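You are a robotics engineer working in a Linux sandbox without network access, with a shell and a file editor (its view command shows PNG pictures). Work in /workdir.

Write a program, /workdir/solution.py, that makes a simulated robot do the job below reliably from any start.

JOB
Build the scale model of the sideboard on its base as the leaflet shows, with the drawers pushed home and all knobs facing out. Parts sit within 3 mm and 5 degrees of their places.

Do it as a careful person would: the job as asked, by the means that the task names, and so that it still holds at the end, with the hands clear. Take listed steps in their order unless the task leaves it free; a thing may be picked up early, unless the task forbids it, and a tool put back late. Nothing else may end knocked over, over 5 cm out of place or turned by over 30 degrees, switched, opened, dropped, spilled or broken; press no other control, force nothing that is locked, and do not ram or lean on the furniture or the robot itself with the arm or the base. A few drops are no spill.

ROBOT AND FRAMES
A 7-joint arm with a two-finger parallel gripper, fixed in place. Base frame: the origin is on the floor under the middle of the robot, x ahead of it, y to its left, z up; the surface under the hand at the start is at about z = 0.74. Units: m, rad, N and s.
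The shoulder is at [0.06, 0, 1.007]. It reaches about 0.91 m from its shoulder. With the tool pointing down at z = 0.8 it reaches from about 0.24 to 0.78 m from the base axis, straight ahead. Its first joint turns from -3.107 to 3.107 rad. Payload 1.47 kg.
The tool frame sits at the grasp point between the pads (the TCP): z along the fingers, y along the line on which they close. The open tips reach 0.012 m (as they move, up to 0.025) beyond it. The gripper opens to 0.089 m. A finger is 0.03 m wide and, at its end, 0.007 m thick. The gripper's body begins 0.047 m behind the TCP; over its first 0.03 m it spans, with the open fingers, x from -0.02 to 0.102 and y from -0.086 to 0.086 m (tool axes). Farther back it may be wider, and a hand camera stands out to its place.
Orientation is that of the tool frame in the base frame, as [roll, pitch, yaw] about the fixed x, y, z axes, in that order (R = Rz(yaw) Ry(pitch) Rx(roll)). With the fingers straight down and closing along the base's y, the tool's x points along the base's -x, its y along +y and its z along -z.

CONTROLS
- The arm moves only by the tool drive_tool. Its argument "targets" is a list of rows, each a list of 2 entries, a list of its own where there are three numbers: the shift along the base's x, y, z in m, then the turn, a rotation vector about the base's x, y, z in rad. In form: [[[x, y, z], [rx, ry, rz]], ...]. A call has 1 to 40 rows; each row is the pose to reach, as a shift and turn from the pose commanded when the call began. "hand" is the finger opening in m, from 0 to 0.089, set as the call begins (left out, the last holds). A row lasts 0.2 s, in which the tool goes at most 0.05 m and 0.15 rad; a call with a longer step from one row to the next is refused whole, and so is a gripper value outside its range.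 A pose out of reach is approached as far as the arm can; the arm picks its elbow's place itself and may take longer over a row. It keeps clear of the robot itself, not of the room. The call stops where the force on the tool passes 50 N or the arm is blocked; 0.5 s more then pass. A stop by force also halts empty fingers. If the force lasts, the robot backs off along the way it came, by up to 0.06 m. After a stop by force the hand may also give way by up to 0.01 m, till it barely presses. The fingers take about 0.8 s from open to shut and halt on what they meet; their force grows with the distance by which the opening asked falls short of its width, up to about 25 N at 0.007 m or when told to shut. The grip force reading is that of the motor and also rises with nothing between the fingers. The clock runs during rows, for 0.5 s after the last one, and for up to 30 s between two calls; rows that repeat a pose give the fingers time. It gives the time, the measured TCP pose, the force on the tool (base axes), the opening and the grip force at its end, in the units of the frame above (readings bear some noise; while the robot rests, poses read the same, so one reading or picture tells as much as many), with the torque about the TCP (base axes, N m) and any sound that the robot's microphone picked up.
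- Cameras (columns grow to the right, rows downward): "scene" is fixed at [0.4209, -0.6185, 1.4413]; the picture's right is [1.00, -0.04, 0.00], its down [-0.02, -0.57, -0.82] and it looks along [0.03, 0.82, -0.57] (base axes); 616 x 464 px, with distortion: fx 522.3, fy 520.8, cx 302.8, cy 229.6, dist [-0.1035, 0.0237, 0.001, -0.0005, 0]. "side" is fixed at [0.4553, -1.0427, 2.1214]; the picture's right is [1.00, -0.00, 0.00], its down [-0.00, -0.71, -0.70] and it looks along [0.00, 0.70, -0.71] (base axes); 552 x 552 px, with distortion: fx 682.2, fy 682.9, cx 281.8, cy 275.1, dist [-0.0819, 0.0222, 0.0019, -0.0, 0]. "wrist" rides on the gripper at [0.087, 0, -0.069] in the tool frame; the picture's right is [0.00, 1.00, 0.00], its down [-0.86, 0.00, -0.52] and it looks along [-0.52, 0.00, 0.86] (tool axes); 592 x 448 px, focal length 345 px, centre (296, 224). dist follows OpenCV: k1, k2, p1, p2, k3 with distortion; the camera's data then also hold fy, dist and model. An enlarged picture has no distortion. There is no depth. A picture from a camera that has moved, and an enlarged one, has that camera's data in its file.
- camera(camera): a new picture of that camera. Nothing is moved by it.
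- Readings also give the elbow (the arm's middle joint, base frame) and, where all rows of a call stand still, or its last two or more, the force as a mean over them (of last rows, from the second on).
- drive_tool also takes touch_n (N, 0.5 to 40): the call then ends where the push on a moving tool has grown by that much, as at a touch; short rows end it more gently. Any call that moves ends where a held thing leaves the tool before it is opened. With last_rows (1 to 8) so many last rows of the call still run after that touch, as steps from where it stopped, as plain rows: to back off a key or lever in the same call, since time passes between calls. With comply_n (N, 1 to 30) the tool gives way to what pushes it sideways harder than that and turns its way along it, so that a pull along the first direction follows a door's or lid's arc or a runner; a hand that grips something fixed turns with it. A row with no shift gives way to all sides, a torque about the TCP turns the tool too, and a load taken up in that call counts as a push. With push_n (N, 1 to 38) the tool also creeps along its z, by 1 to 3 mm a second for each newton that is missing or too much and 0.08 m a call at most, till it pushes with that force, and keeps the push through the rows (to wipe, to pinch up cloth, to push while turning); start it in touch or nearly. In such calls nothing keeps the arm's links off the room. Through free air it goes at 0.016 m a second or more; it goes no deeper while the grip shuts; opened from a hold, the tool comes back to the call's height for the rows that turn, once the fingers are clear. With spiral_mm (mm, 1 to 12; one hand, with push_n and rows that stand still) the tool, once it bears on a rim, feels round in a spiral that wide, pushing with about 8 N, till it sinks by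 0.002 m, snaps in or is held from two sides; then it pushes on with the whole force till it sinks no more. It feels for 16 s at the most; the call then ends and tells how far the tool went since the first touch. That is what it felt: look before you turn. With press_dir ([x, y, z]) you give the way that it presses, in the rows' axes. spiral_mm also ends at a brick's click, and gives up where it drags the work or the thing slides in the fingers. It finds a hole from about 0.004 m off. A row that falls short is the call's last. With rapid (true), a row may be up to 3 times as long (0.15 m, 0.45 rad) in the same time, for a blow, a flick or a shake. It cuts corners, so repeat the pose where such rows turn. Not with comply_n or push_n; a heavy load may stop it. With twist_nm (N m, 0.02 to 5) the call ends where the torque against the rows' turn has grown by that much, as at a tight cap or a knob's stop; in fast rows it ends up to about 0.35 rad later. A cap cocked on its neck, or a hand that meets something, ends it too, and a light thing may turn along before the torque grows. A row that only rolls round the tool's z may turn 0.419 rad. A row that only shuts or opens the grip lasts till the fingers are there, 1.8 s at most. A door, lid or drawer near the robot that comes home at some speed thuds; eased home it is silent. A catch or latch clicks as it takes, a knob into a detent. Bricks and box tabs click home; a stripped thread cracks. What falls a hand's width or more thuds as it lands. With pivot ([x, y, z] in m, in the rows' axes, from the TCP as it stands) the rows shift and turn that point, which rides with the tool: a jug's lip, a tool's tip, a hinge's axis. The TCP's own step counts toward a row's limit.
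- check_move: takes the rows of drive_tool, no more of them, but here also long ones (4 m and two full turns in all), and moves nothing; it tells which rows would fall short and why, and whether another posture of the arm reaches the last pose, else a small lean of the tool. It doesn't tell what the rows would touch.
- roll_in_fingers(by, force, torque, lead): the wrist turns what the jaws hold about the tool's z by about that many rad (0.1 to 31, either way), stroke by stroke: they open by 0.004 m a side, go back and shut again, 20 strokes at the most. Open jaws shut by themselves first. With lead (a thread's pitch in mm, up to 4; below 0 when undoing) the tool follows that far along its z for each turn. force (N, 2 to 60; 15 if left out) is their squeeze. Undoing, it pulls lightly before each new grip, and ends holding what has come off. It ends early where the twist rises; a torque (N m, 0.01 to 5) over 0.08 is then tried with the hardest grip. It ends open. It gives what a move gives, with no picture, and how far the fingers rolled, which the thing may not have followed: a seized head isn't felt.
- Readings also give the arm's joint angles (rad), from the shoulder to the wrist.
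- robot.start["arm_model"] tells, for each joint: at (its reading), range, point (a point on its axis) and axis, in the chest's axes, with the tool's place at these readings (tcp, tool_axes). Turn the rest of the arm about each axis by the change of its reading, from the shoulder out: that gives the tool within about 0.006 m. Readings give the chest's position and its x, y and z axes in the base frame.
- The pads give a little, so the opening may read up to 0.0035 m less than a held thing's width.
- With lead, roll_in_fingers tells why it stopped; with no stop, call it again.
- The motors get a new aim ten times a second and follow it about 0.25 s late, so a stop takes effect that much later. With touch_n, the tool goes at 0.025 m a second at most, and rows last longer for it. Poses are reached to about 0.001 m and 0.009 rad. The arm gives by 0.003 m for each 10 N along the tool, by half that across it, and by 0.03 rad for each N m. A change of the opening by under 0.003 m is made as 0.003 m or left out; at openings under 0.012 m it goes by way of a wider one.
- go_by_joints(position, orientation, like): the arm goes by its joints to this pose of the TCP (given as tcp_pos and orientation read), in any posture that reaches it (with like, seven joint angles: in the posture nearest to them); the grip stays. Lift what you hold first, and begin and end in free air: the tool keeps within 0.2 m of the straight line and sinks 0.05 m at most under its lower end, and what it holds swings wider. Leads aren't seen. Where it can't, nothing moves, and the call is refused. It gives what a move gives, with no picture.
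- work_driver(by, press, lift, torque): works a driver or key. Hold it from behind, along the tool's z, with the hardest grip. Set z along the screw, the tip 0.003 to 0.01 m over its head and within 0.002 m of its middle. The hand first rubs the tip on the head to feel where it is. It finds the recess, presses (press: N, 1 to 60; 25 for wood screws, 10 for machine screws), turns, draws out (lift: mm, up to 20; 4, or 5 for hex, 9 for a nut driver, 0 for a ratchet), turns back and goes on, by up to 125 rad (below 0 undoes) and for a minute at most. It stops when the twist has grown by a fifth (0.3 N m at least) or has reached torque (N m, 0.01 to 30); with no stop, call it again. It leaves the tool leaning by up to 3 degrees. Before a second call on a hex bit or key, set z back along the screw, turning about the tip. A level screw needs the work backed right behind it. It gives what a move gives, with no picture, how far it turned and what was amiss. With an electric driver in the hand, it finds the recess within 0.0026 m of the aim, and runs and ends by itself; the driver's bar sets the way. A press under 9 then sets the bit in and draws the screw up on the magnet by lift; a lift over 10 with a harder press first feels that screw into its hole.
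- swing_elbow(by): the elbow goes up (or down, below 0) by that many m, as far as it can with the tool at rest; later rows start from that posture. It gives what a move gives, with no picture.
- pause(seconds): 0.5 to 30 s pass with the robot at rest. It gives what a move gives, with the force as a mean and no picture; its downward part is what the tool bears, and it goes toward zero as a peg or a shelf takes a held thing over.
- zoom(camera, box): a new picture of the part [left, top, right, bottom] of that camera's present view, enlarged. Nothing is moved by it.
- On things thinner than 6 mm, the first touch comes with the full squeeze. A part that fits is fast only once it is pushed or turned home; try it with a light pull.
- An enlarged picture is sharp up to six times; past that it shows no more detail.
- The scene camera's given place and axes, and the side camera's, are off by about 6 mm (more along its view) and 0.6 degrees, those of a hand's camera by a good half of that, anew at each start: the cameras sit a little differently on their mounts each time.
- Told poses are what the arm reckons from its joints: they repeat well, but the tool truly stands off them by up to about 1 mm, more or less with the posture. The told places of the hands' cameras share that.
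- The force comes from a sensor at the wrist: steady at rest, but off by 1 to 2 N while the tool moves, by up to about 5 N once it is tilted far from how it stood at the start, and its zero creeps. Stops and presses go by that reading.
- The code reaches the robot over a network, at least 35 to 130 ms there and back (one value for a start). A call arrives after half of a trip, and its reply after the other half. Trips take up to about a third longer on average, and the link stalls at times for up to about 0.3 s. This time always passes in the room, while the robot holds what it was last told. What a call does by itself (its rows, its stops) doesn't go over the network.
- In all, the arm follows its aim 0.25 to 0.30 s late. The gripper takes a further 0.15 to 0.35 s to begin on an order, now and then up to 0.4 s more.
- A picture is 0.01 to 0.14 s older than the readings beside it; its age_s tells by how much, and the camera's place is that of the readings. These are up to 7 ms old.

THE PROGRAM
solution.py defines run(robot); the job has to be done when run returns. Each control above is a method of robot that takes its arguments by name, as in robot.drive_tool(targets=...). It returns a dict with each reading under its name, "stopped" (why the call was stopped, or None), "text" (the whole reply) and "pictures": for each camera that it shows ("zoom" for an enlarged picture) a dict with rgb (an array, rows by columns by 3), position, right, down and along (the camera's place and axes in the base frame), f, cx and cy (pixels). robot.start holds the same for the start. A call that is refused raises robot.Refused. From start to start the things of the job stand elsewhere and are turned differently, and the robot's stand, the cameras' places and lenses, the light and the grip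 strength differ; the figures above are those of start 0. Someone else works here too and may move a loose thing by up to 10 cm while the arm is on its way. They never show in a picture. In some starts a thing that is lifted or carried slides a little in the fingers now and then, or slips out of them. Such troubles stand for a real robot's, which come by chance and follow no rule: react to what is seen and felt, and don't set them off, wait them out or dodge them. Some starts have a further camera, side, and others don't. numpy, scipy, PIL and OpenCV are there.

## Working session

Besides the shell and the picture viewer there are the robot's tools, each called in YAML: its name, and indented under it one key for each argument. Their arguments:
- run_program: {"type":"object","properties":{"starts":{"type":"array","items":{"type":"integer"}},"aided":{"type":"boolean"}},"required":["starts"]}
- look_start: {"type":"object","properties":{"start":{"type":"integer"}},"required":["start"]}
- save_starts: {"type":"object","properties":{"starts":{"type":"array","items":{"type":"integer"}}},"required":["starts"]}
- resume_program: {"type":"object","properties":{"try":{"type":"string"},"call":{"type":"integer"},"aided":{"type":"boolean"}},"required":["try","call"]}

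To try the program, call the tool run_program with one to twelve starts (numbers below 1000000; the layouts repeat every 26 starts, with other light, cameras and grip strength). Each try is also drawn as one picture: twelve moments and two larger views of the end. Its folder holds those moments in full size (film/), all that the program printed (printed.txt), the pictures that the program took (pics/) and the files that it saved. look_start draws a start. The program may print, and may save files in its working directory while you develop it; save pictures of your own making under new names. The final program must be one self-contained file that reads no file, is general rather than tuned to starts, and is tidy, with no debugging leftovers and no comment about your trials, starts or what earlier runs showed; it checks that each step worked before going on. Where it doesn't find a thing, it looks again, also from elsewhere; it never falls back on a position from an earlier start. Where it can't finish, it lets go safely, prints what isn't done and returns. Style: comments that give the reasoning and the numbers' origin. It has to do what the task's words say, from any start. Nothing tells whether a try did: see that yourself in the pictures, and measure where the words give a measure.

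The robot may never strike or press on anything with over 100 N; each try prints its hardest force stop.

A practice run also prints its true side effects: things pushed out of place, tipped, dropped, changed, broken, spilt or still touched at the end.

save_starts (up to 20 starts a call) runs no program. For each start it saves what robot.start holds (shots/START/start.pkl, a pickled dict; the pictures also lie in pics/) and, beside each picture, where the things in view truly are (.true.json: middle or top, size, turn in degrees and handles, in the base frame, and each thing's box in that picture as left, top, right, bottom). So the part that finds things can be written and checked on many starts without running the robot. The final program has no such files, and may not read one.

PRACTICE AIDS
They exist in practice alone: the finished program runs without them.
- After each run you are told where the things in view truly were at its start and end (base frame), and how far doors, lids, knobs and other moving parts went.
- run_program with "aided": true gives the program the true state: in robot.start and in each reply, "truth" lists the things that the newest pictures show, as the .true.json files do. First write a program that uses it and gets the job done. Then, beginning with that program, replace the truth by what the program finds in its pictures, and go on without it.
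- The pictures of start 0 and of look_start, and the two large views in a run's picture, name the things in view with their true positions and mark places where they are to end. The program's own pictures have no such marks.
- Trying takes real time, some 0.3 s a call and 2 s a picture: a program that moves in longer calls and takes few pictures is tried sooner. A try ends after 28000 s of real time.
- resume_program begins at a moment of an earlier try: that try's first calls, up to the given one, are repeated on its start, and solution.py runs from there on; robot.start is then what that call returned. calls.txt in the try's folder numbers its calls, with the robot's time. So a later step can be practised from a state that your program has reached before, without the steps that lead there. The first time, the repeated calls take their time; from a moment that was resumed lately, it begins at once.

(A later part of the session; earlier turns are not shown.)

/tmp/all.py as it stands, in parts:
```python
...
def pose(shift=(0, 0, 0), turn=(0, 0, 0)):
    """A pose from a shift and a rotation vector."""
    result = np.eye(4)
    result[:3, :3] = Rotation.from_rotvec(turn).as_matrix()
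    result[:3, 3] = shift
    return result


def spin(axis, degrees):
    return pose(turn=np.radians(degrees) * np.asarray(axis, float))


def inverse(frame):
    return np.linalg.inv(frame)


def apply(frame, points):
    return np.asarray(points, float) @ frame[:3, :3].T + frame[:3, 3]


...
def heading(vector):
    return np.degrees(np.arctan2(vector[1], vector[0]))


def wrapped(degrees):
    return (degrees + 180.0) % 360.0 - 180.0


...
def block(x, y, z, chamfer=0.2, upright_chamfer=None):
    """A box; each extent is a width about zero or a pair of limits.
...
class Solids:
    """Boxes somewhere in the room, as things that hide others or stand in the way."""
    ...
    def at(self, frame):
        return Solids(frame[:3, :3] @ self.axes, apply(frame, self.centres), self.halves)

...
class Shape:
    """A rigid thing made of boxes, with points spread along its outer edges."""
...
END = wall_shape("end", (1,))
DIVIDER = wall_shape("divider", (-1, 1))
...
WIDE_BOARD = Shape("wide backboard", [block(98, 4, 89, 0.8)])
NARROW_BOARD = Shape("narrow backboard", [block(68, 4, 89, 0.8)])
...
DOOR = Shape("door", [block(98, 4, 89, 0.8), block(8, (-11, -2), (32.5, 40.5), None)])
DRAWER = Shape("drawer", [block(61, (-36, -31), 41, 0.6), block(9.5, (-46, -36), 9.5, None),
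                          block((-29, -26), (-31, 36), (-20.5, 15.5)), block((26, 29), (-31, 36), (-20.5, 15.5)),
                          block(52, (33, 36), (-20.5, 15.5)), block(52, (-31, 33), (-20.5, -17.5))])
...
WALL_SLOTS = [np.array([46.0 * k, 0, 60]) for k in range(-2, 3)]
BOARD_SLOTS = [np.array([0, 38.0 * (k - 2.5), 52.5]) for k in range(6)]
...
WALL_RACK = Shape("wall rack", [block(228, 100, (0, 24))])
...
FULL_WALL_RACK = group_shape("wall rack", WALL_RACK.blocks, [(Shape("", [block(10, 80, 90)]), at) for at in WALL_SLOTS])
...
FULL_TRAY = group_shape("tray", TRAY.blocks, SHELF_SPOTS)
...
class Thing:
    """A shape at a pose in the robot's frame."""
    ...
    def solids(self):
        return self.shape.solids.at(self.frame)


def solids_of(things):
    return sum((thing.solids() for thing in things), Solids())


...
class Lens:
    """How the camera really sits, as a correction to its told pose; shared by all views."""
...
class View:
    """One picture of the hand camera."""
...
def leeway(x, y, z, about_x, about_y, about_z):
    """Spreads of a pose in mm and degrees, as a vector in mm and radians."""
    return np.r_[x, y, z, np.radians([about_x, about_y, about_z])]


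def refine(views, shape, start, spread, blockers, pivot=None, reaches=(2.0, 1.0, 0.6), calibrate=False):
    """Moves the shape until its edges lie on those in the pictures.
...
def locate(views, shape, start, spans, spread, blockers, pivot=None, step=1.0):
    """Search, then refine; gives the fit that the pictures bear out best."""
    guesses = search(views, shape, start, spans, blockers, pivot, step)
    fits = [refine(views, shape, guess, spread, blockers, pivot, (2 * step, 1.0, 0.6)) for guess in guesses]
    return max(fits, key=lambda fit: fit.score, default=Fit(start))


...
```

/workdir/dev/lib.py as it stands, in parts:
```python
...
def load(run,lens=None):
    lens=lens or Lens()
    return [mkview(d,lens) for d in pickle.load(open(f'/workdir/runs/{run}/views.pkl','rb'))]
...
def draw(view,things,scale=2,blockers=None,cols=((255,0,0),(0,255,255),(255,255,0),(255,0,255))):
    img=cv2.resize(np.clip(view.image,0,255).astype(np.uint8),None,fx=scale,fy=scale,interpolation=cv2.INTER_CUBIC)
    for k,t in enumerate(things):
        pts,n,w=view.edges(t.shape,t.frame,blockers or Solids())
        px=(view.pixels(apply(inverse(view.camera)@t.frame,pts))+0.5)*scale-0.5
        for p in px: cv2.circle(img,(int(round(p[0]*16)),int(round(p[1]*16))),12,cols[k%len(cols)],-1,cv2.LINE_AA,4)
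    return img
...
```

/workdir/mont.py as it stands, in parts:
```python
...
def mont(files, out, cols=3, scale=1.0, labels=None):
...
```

View /workdir/v/a.png

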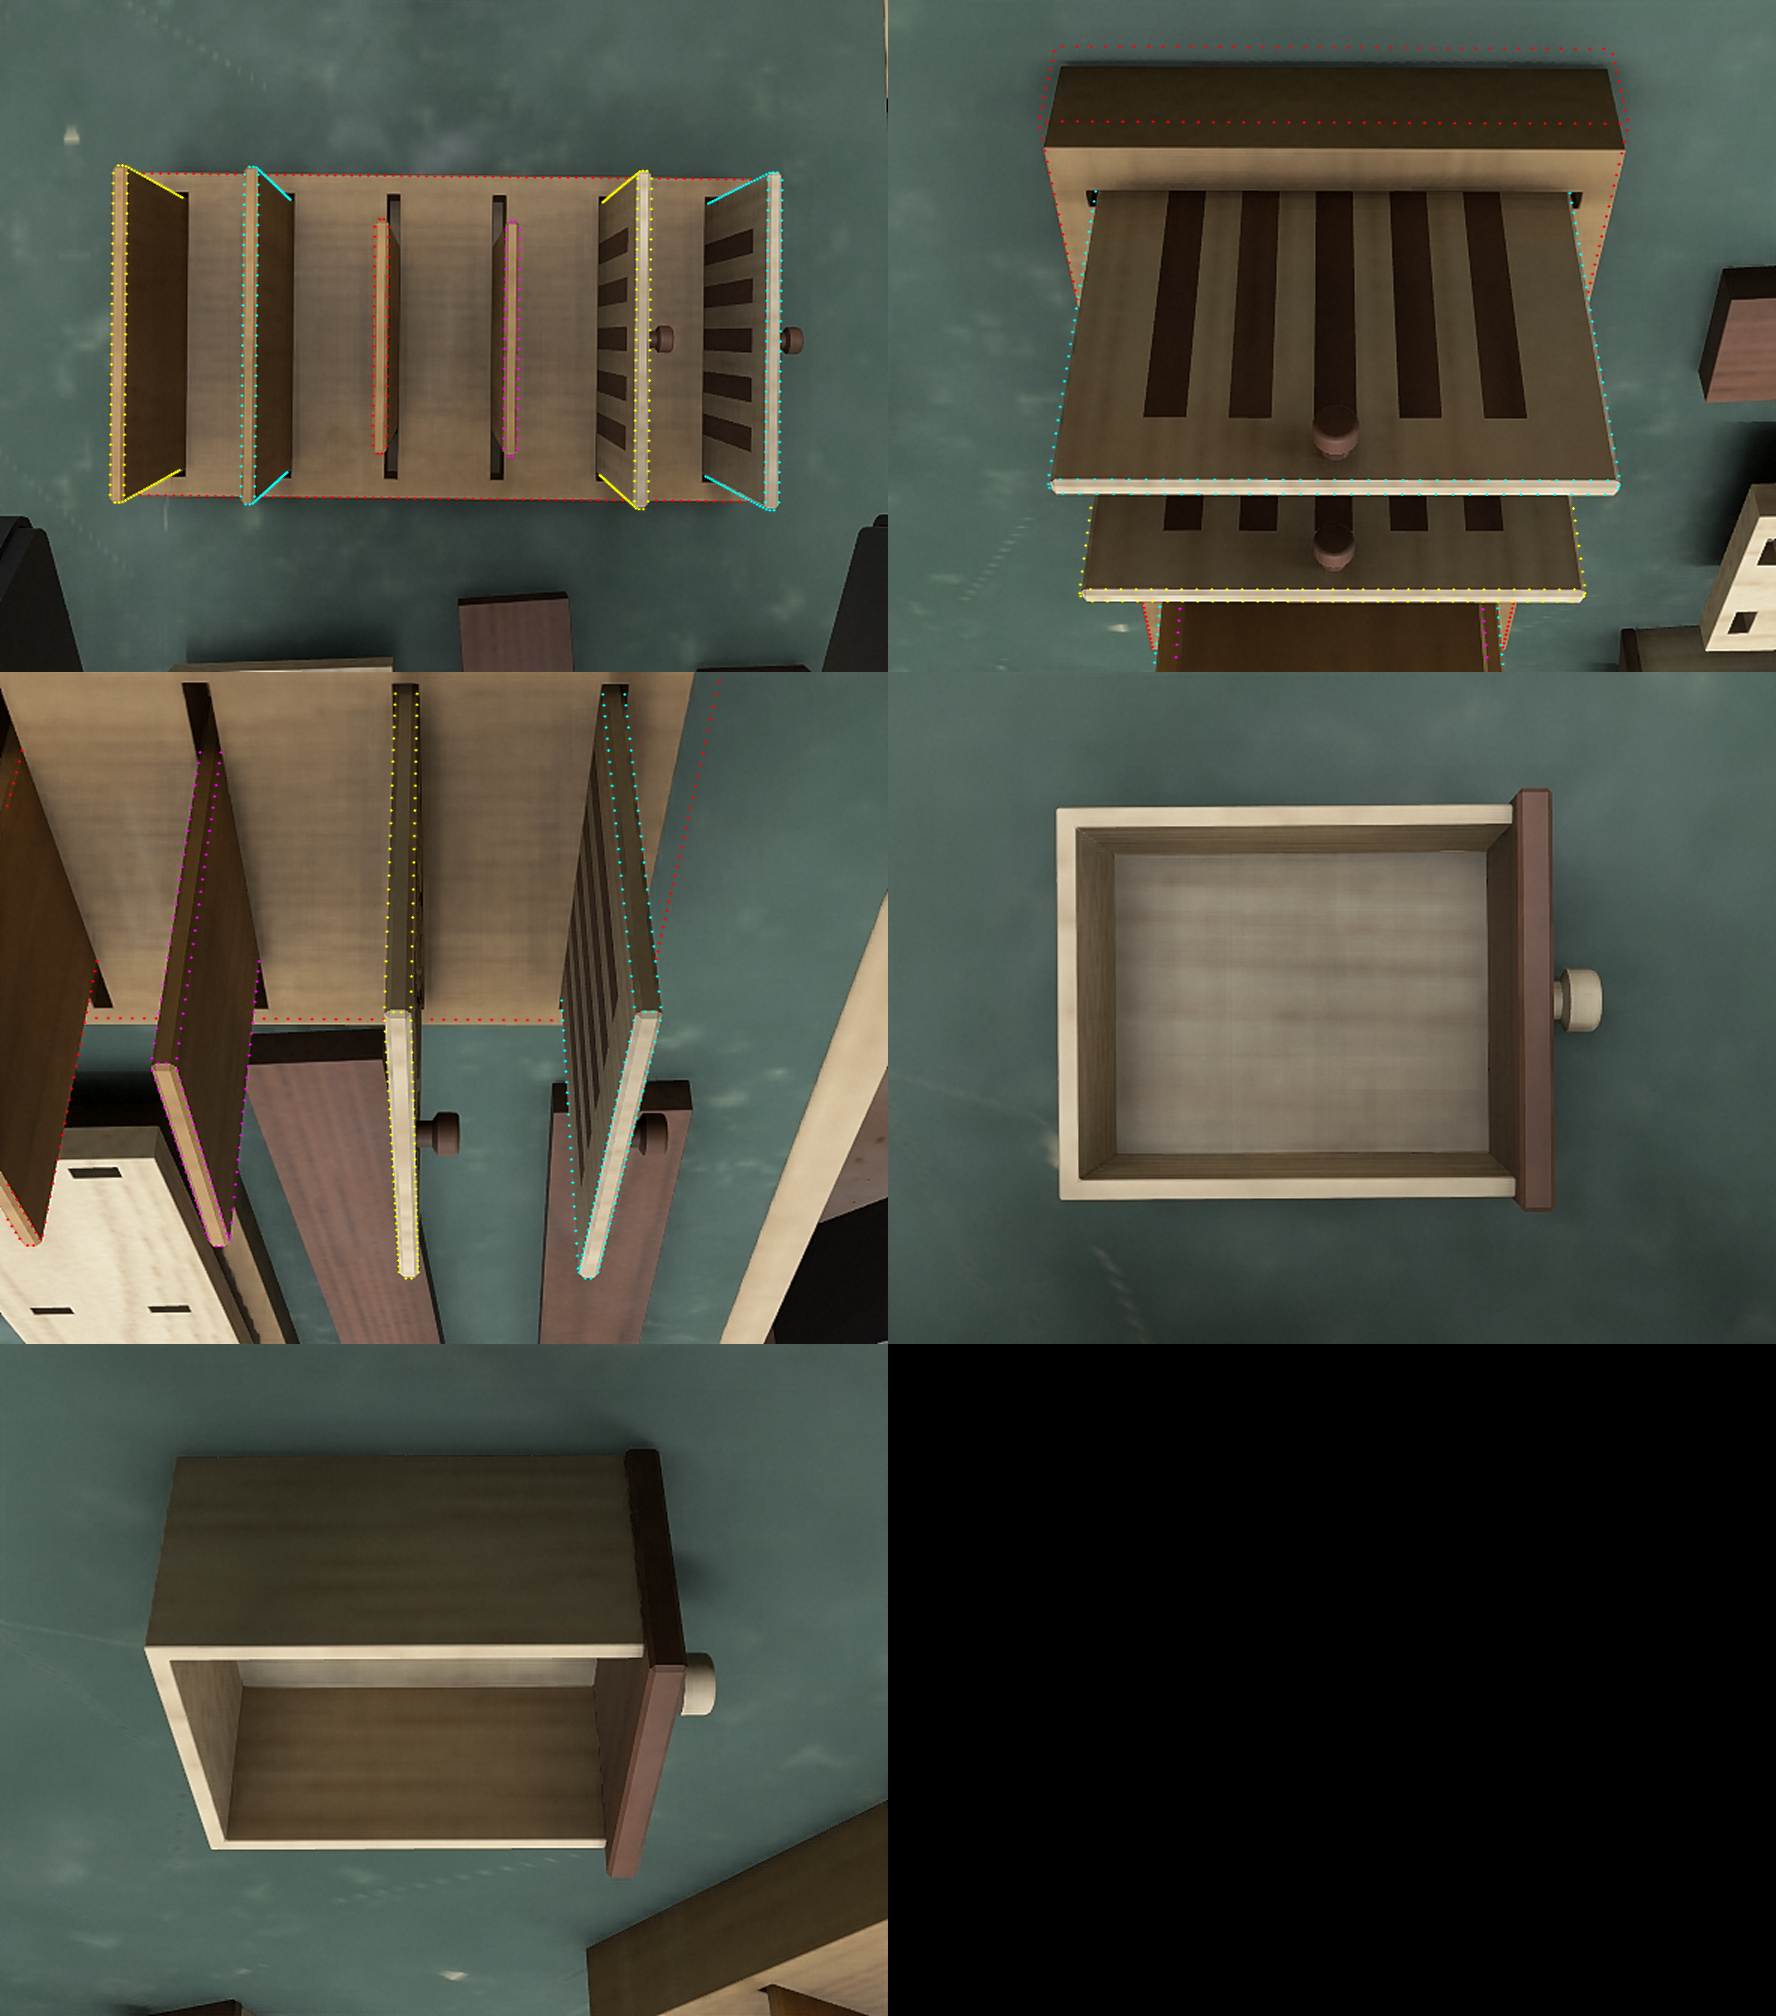

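```bash
cd /workdir && cat > dev/t5.py <<'EOF'
from dev.lib import *
L=pickle.load(open(f'runs/005_start0/log.pkl','rb'))
lens=Lens(); lens.offset=pose((-1.0,0.4,-6.1),(0.0005,-0.0014,0.0022))
V=[View(e[1],lens,89.) for e in L]
B=pose((414.3,342.3,772))@spin(Z,-45)
S=load('007_start0',lens)
rack=pose((580.3,87.7,740))@spin(Z,-47.4)
boards=[Thing(s,rack@pose(at)) for s,at in zip((DOOR,DOOR,NARROW_BOARD,NARROW_BOARD,WIDE_BOARD,WIDE_BOARD),BOARD_SLOTS)]
tiny=leeway(.3,.3,.1,.01,.01,.1)
res=[]
for w in (116,117,118):
  for l in range(212,222,2):
    for h in (23,24,25):
      f=refine(S+V[18:21],Shape('',[block(w,l,(0,h))]),rack,tiny,solids_of(boards),reaches=(1,)); res.append((round(f.score,3),w,l,h))
print(sorted(res)[-4:])
wr=B@pose((-366,-177,-32))@spin(Z,-5)
f=refine(S+V[9:16],FULL_WALL_RACK,wr,leeway(5,5,.3,.2,.2,2),Solids(),reaches=(5,3,2,1)); wr=f.frame; print(ps(wr),f.score)
walls=[Thing(s,wr@pose(at)@spin(Z,a)) for s,at,a in zip((DIVIDER,END,DIVIDER,END,DIVIDER),WALL_SLOTS,(0,0,0,180,0))]
for t in walls:
  for sh,a in ((DIVIDER,0),(END,0),(END,180)):
    f=locate(V[9:16],sh,wr@pose(apply(inverse(wr),t.frame[:3,3]))@spin(Z,a),leeway(2,2,0,0,4,2),leeway(2,2,.5,.5,3,1),solids_of(o for o in walls if o is not t)+WALL_RACK.solids.at(wr),pivot=wr@pose(apply(inverse(wr),t.frame[:3,3])-45*Z))
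    print(t.shape.name,sh.name,a,ps(inverse(wr)@f.frame),round(f.score,2),round(f.shown))
    if sh is t.shape and abs(wrapped(heading(f.frame[:3,0])-heading(t.frame[:3,0])))<20: keep=f.frame
  t.frame=keep
res=[]
for w in range(216,234,2):
  for l in (98,100,102):
    for h in (24,):
      f=refine(S+V[9:16],Shape('',[block(w,l,(0,h))]),wr,tiny,solids_of(walls),reaches=(1,)); res.append((round(f.score,3),w,l,h))
print(sorted(res)[-4:])
K=Shape('',[block(8,(-10,-5),(35,43))])
ims=[draw(v,[Thing(K,b.frame) for b in boards[:2]],1.5) for v in V[19:21]]
ims+=[draw(v,walls+[Thing(WALL_RACK,wr)],1.5,solids_of(walls)+WALL_RACK.solids.at(wr)) for v in (V[9],V[10],V[12],V[14])]
mont(ims,'v/a.png',2,1)
EOF
python3 -m dev.t5
```

```text
[(np.float64(0.837), 117, 218, 25), (np.float64(0.859), 116, 218, 24), (np.float64(0.866), 116, 216, 25), (np.float64(0.907), 116, 218, 25)]
(29.9 475.6 739.8 | 0.0 0.0 -49.7) 0.66005194368779
divider divider 0 (-92.0 0.0 60.0 | -0.0 0.0 0.0) 0.0 0
divider end 0 (-92.0 0.0 60.0 | -0.0 0.0 0.0) 0.0 0
divider end 180 (-92.0 0.0 60.0 | 0.0 0.0 180.0) 0.0 0
end divider 0 (-48.0 -0.0 59.9 | -0.0 -2.7 -0.0) 0.91 180
end end 0 (-48.1 -0.1 59.9 | -0.0 -2.6 -0.0) 0.92 181
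end end 180 (-48.0 0.2 60.0 | 0.0 2.6 180.0) 0.91 107
divider divider 0 (-0.0 -0.0 59.9 | 0.0 -0.0 -0.4) 0.88 472
divider end 0 (-0.0 -0.0 59.9 | 0.1 -0.0 -0.4) 0.88 469
divider end 180 (-0.0 -0.0 59.9 | -0.1 0.1 179.8) 0.89 332
end divider 0 (48.3 -0.0 60.0 | -0.0 2.7 0.0) 0.73 658
end end 0 (48.2 0.0 60.0 | 0.0 2.8 -0.1) 0.72 596
end end 180 (48.6 -0.0 60.0 | 0.0 -2.3 -179.9) 0.91 553
divider divider 0 (92.1 -0.0 60.0 | -0.0 -0.2 0.2) 0.93 804
divider end 0 (92.0 -0.0 60.0 | -0.0 -0.0 0.1) 0.95 632
divider end 180 (92.2 -0.0 60.0 | 0.0 0.2 -179.9) 0.93 638
[(np.float64(0.684), 220, 100, 24), (np.float64(0.707), 218, 100, 24), (np.float64(0.707), 222, 102, 24), (np.float64(0.737), 222, 100, 24)]
```

View /workdir/v/a.png

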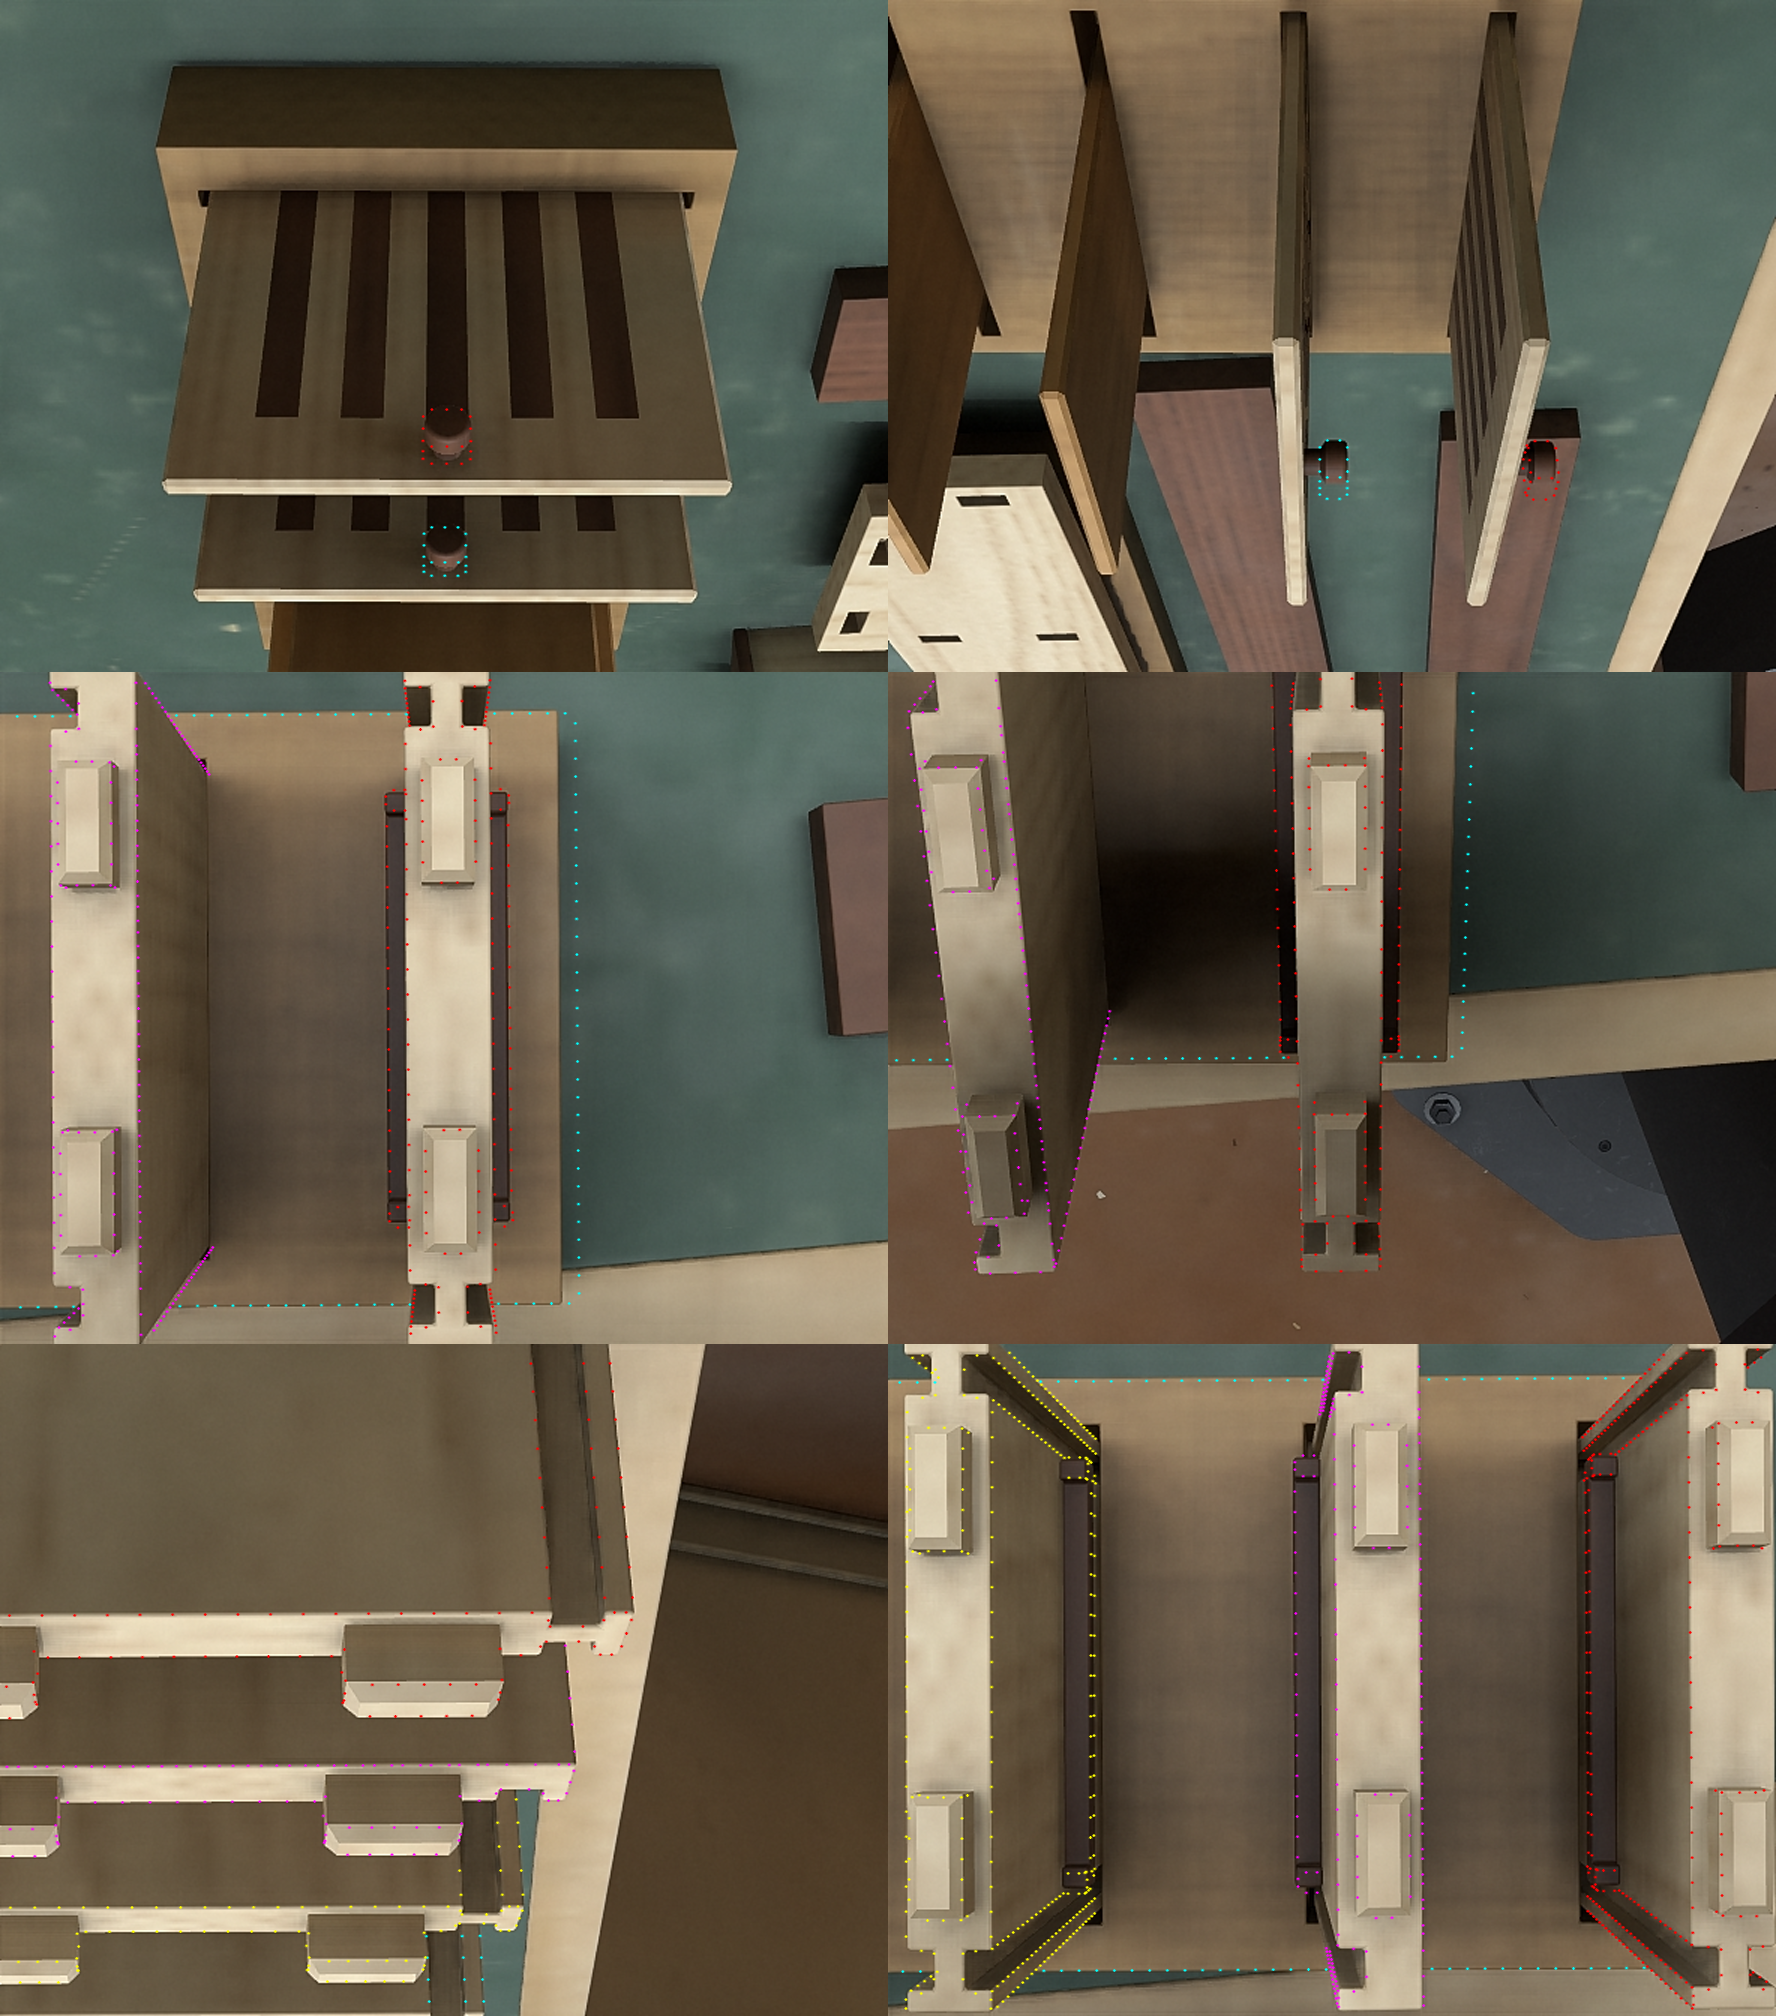

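```bash
cd /workdir && cat > dev/t6.py <<'EOF'
from dev.lib import *
L=pickle.load(open(f'runs/005_start0/log.pkl','rb'))
lens=Lens(); lens.offset=pose((-1.0,0.4,-6.1),(0.0005,-0.0014,0.0022))
V=[View(e[1],lens,89.) for e in L]
rack=pose((580.3,87.7,740))@spin(Z,-47.4)
d=rack@pose(BOARD_SLOTS[0])
v=V[19]
# back-project picture points on the door's face
def onface(px):
    c=inverse(d)@v.camera
    r=c[:3,:3]@np.r_[(np.array(px)/1.5-v.centre)/v.focal,1]
    t=(-2-c[1,3])/r[1]; return (c[:3,3]+t*r).round(1)
for p in [(256,417),(298,417),(341,417),(384,417),(425,417),(595,417),(639,417),(162,480)]: print(onface(p))
S=load('007_start0',lens)
B=pose((414.3,342.3,772))@spin(Z,-45)
tr=B@pose((-383,37,-32))@spin(Z,-20)
f=refine(S+V[16:18],FULL_TRAY,tr,leeway(5,5,.3,.2,.2,2),Solids(),reaches=(5,3,2,1)); tr=f.frame; print(ps(tr),f.score)
ims=[draw(v,[Thing(FULL_TRAY,tr)],1.5) for v in V[16:18]]
dr=pose((705,-38,760.5))@spin(Z,-101)
f=refine(V[21:23],DRAWER,dr,leeway(3,3,.5,.3,.3,2),Solids(),reaches=(3,2,1,.6));print(ps(f.frame),f.score)
ims+=[draw(v,[Thing(DRAWER,f.frame)],1.5) for v in V[21:23]]
mont(ims,'v/a.png',2,1)
EOF
python3 -m dev.t6
```

```text
[33.7 -2.  31. ]
[26.3 -2.  30.9]
[18.6 -2.  30.9]
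[11.  -2.  30.9]
[ 3.8 -2.  30.8]
[-26.4  -2.   30.7]
[-34.2  -2.   30.7]
[48.4 -2.  44.3]
(169.0 638.5 739.9 | 0.0 0.0 -65.0) 0.925669705670131
(705.4 -39.0 760.4 | 0.0 0.1 -100.8) 0.641509504176818
```

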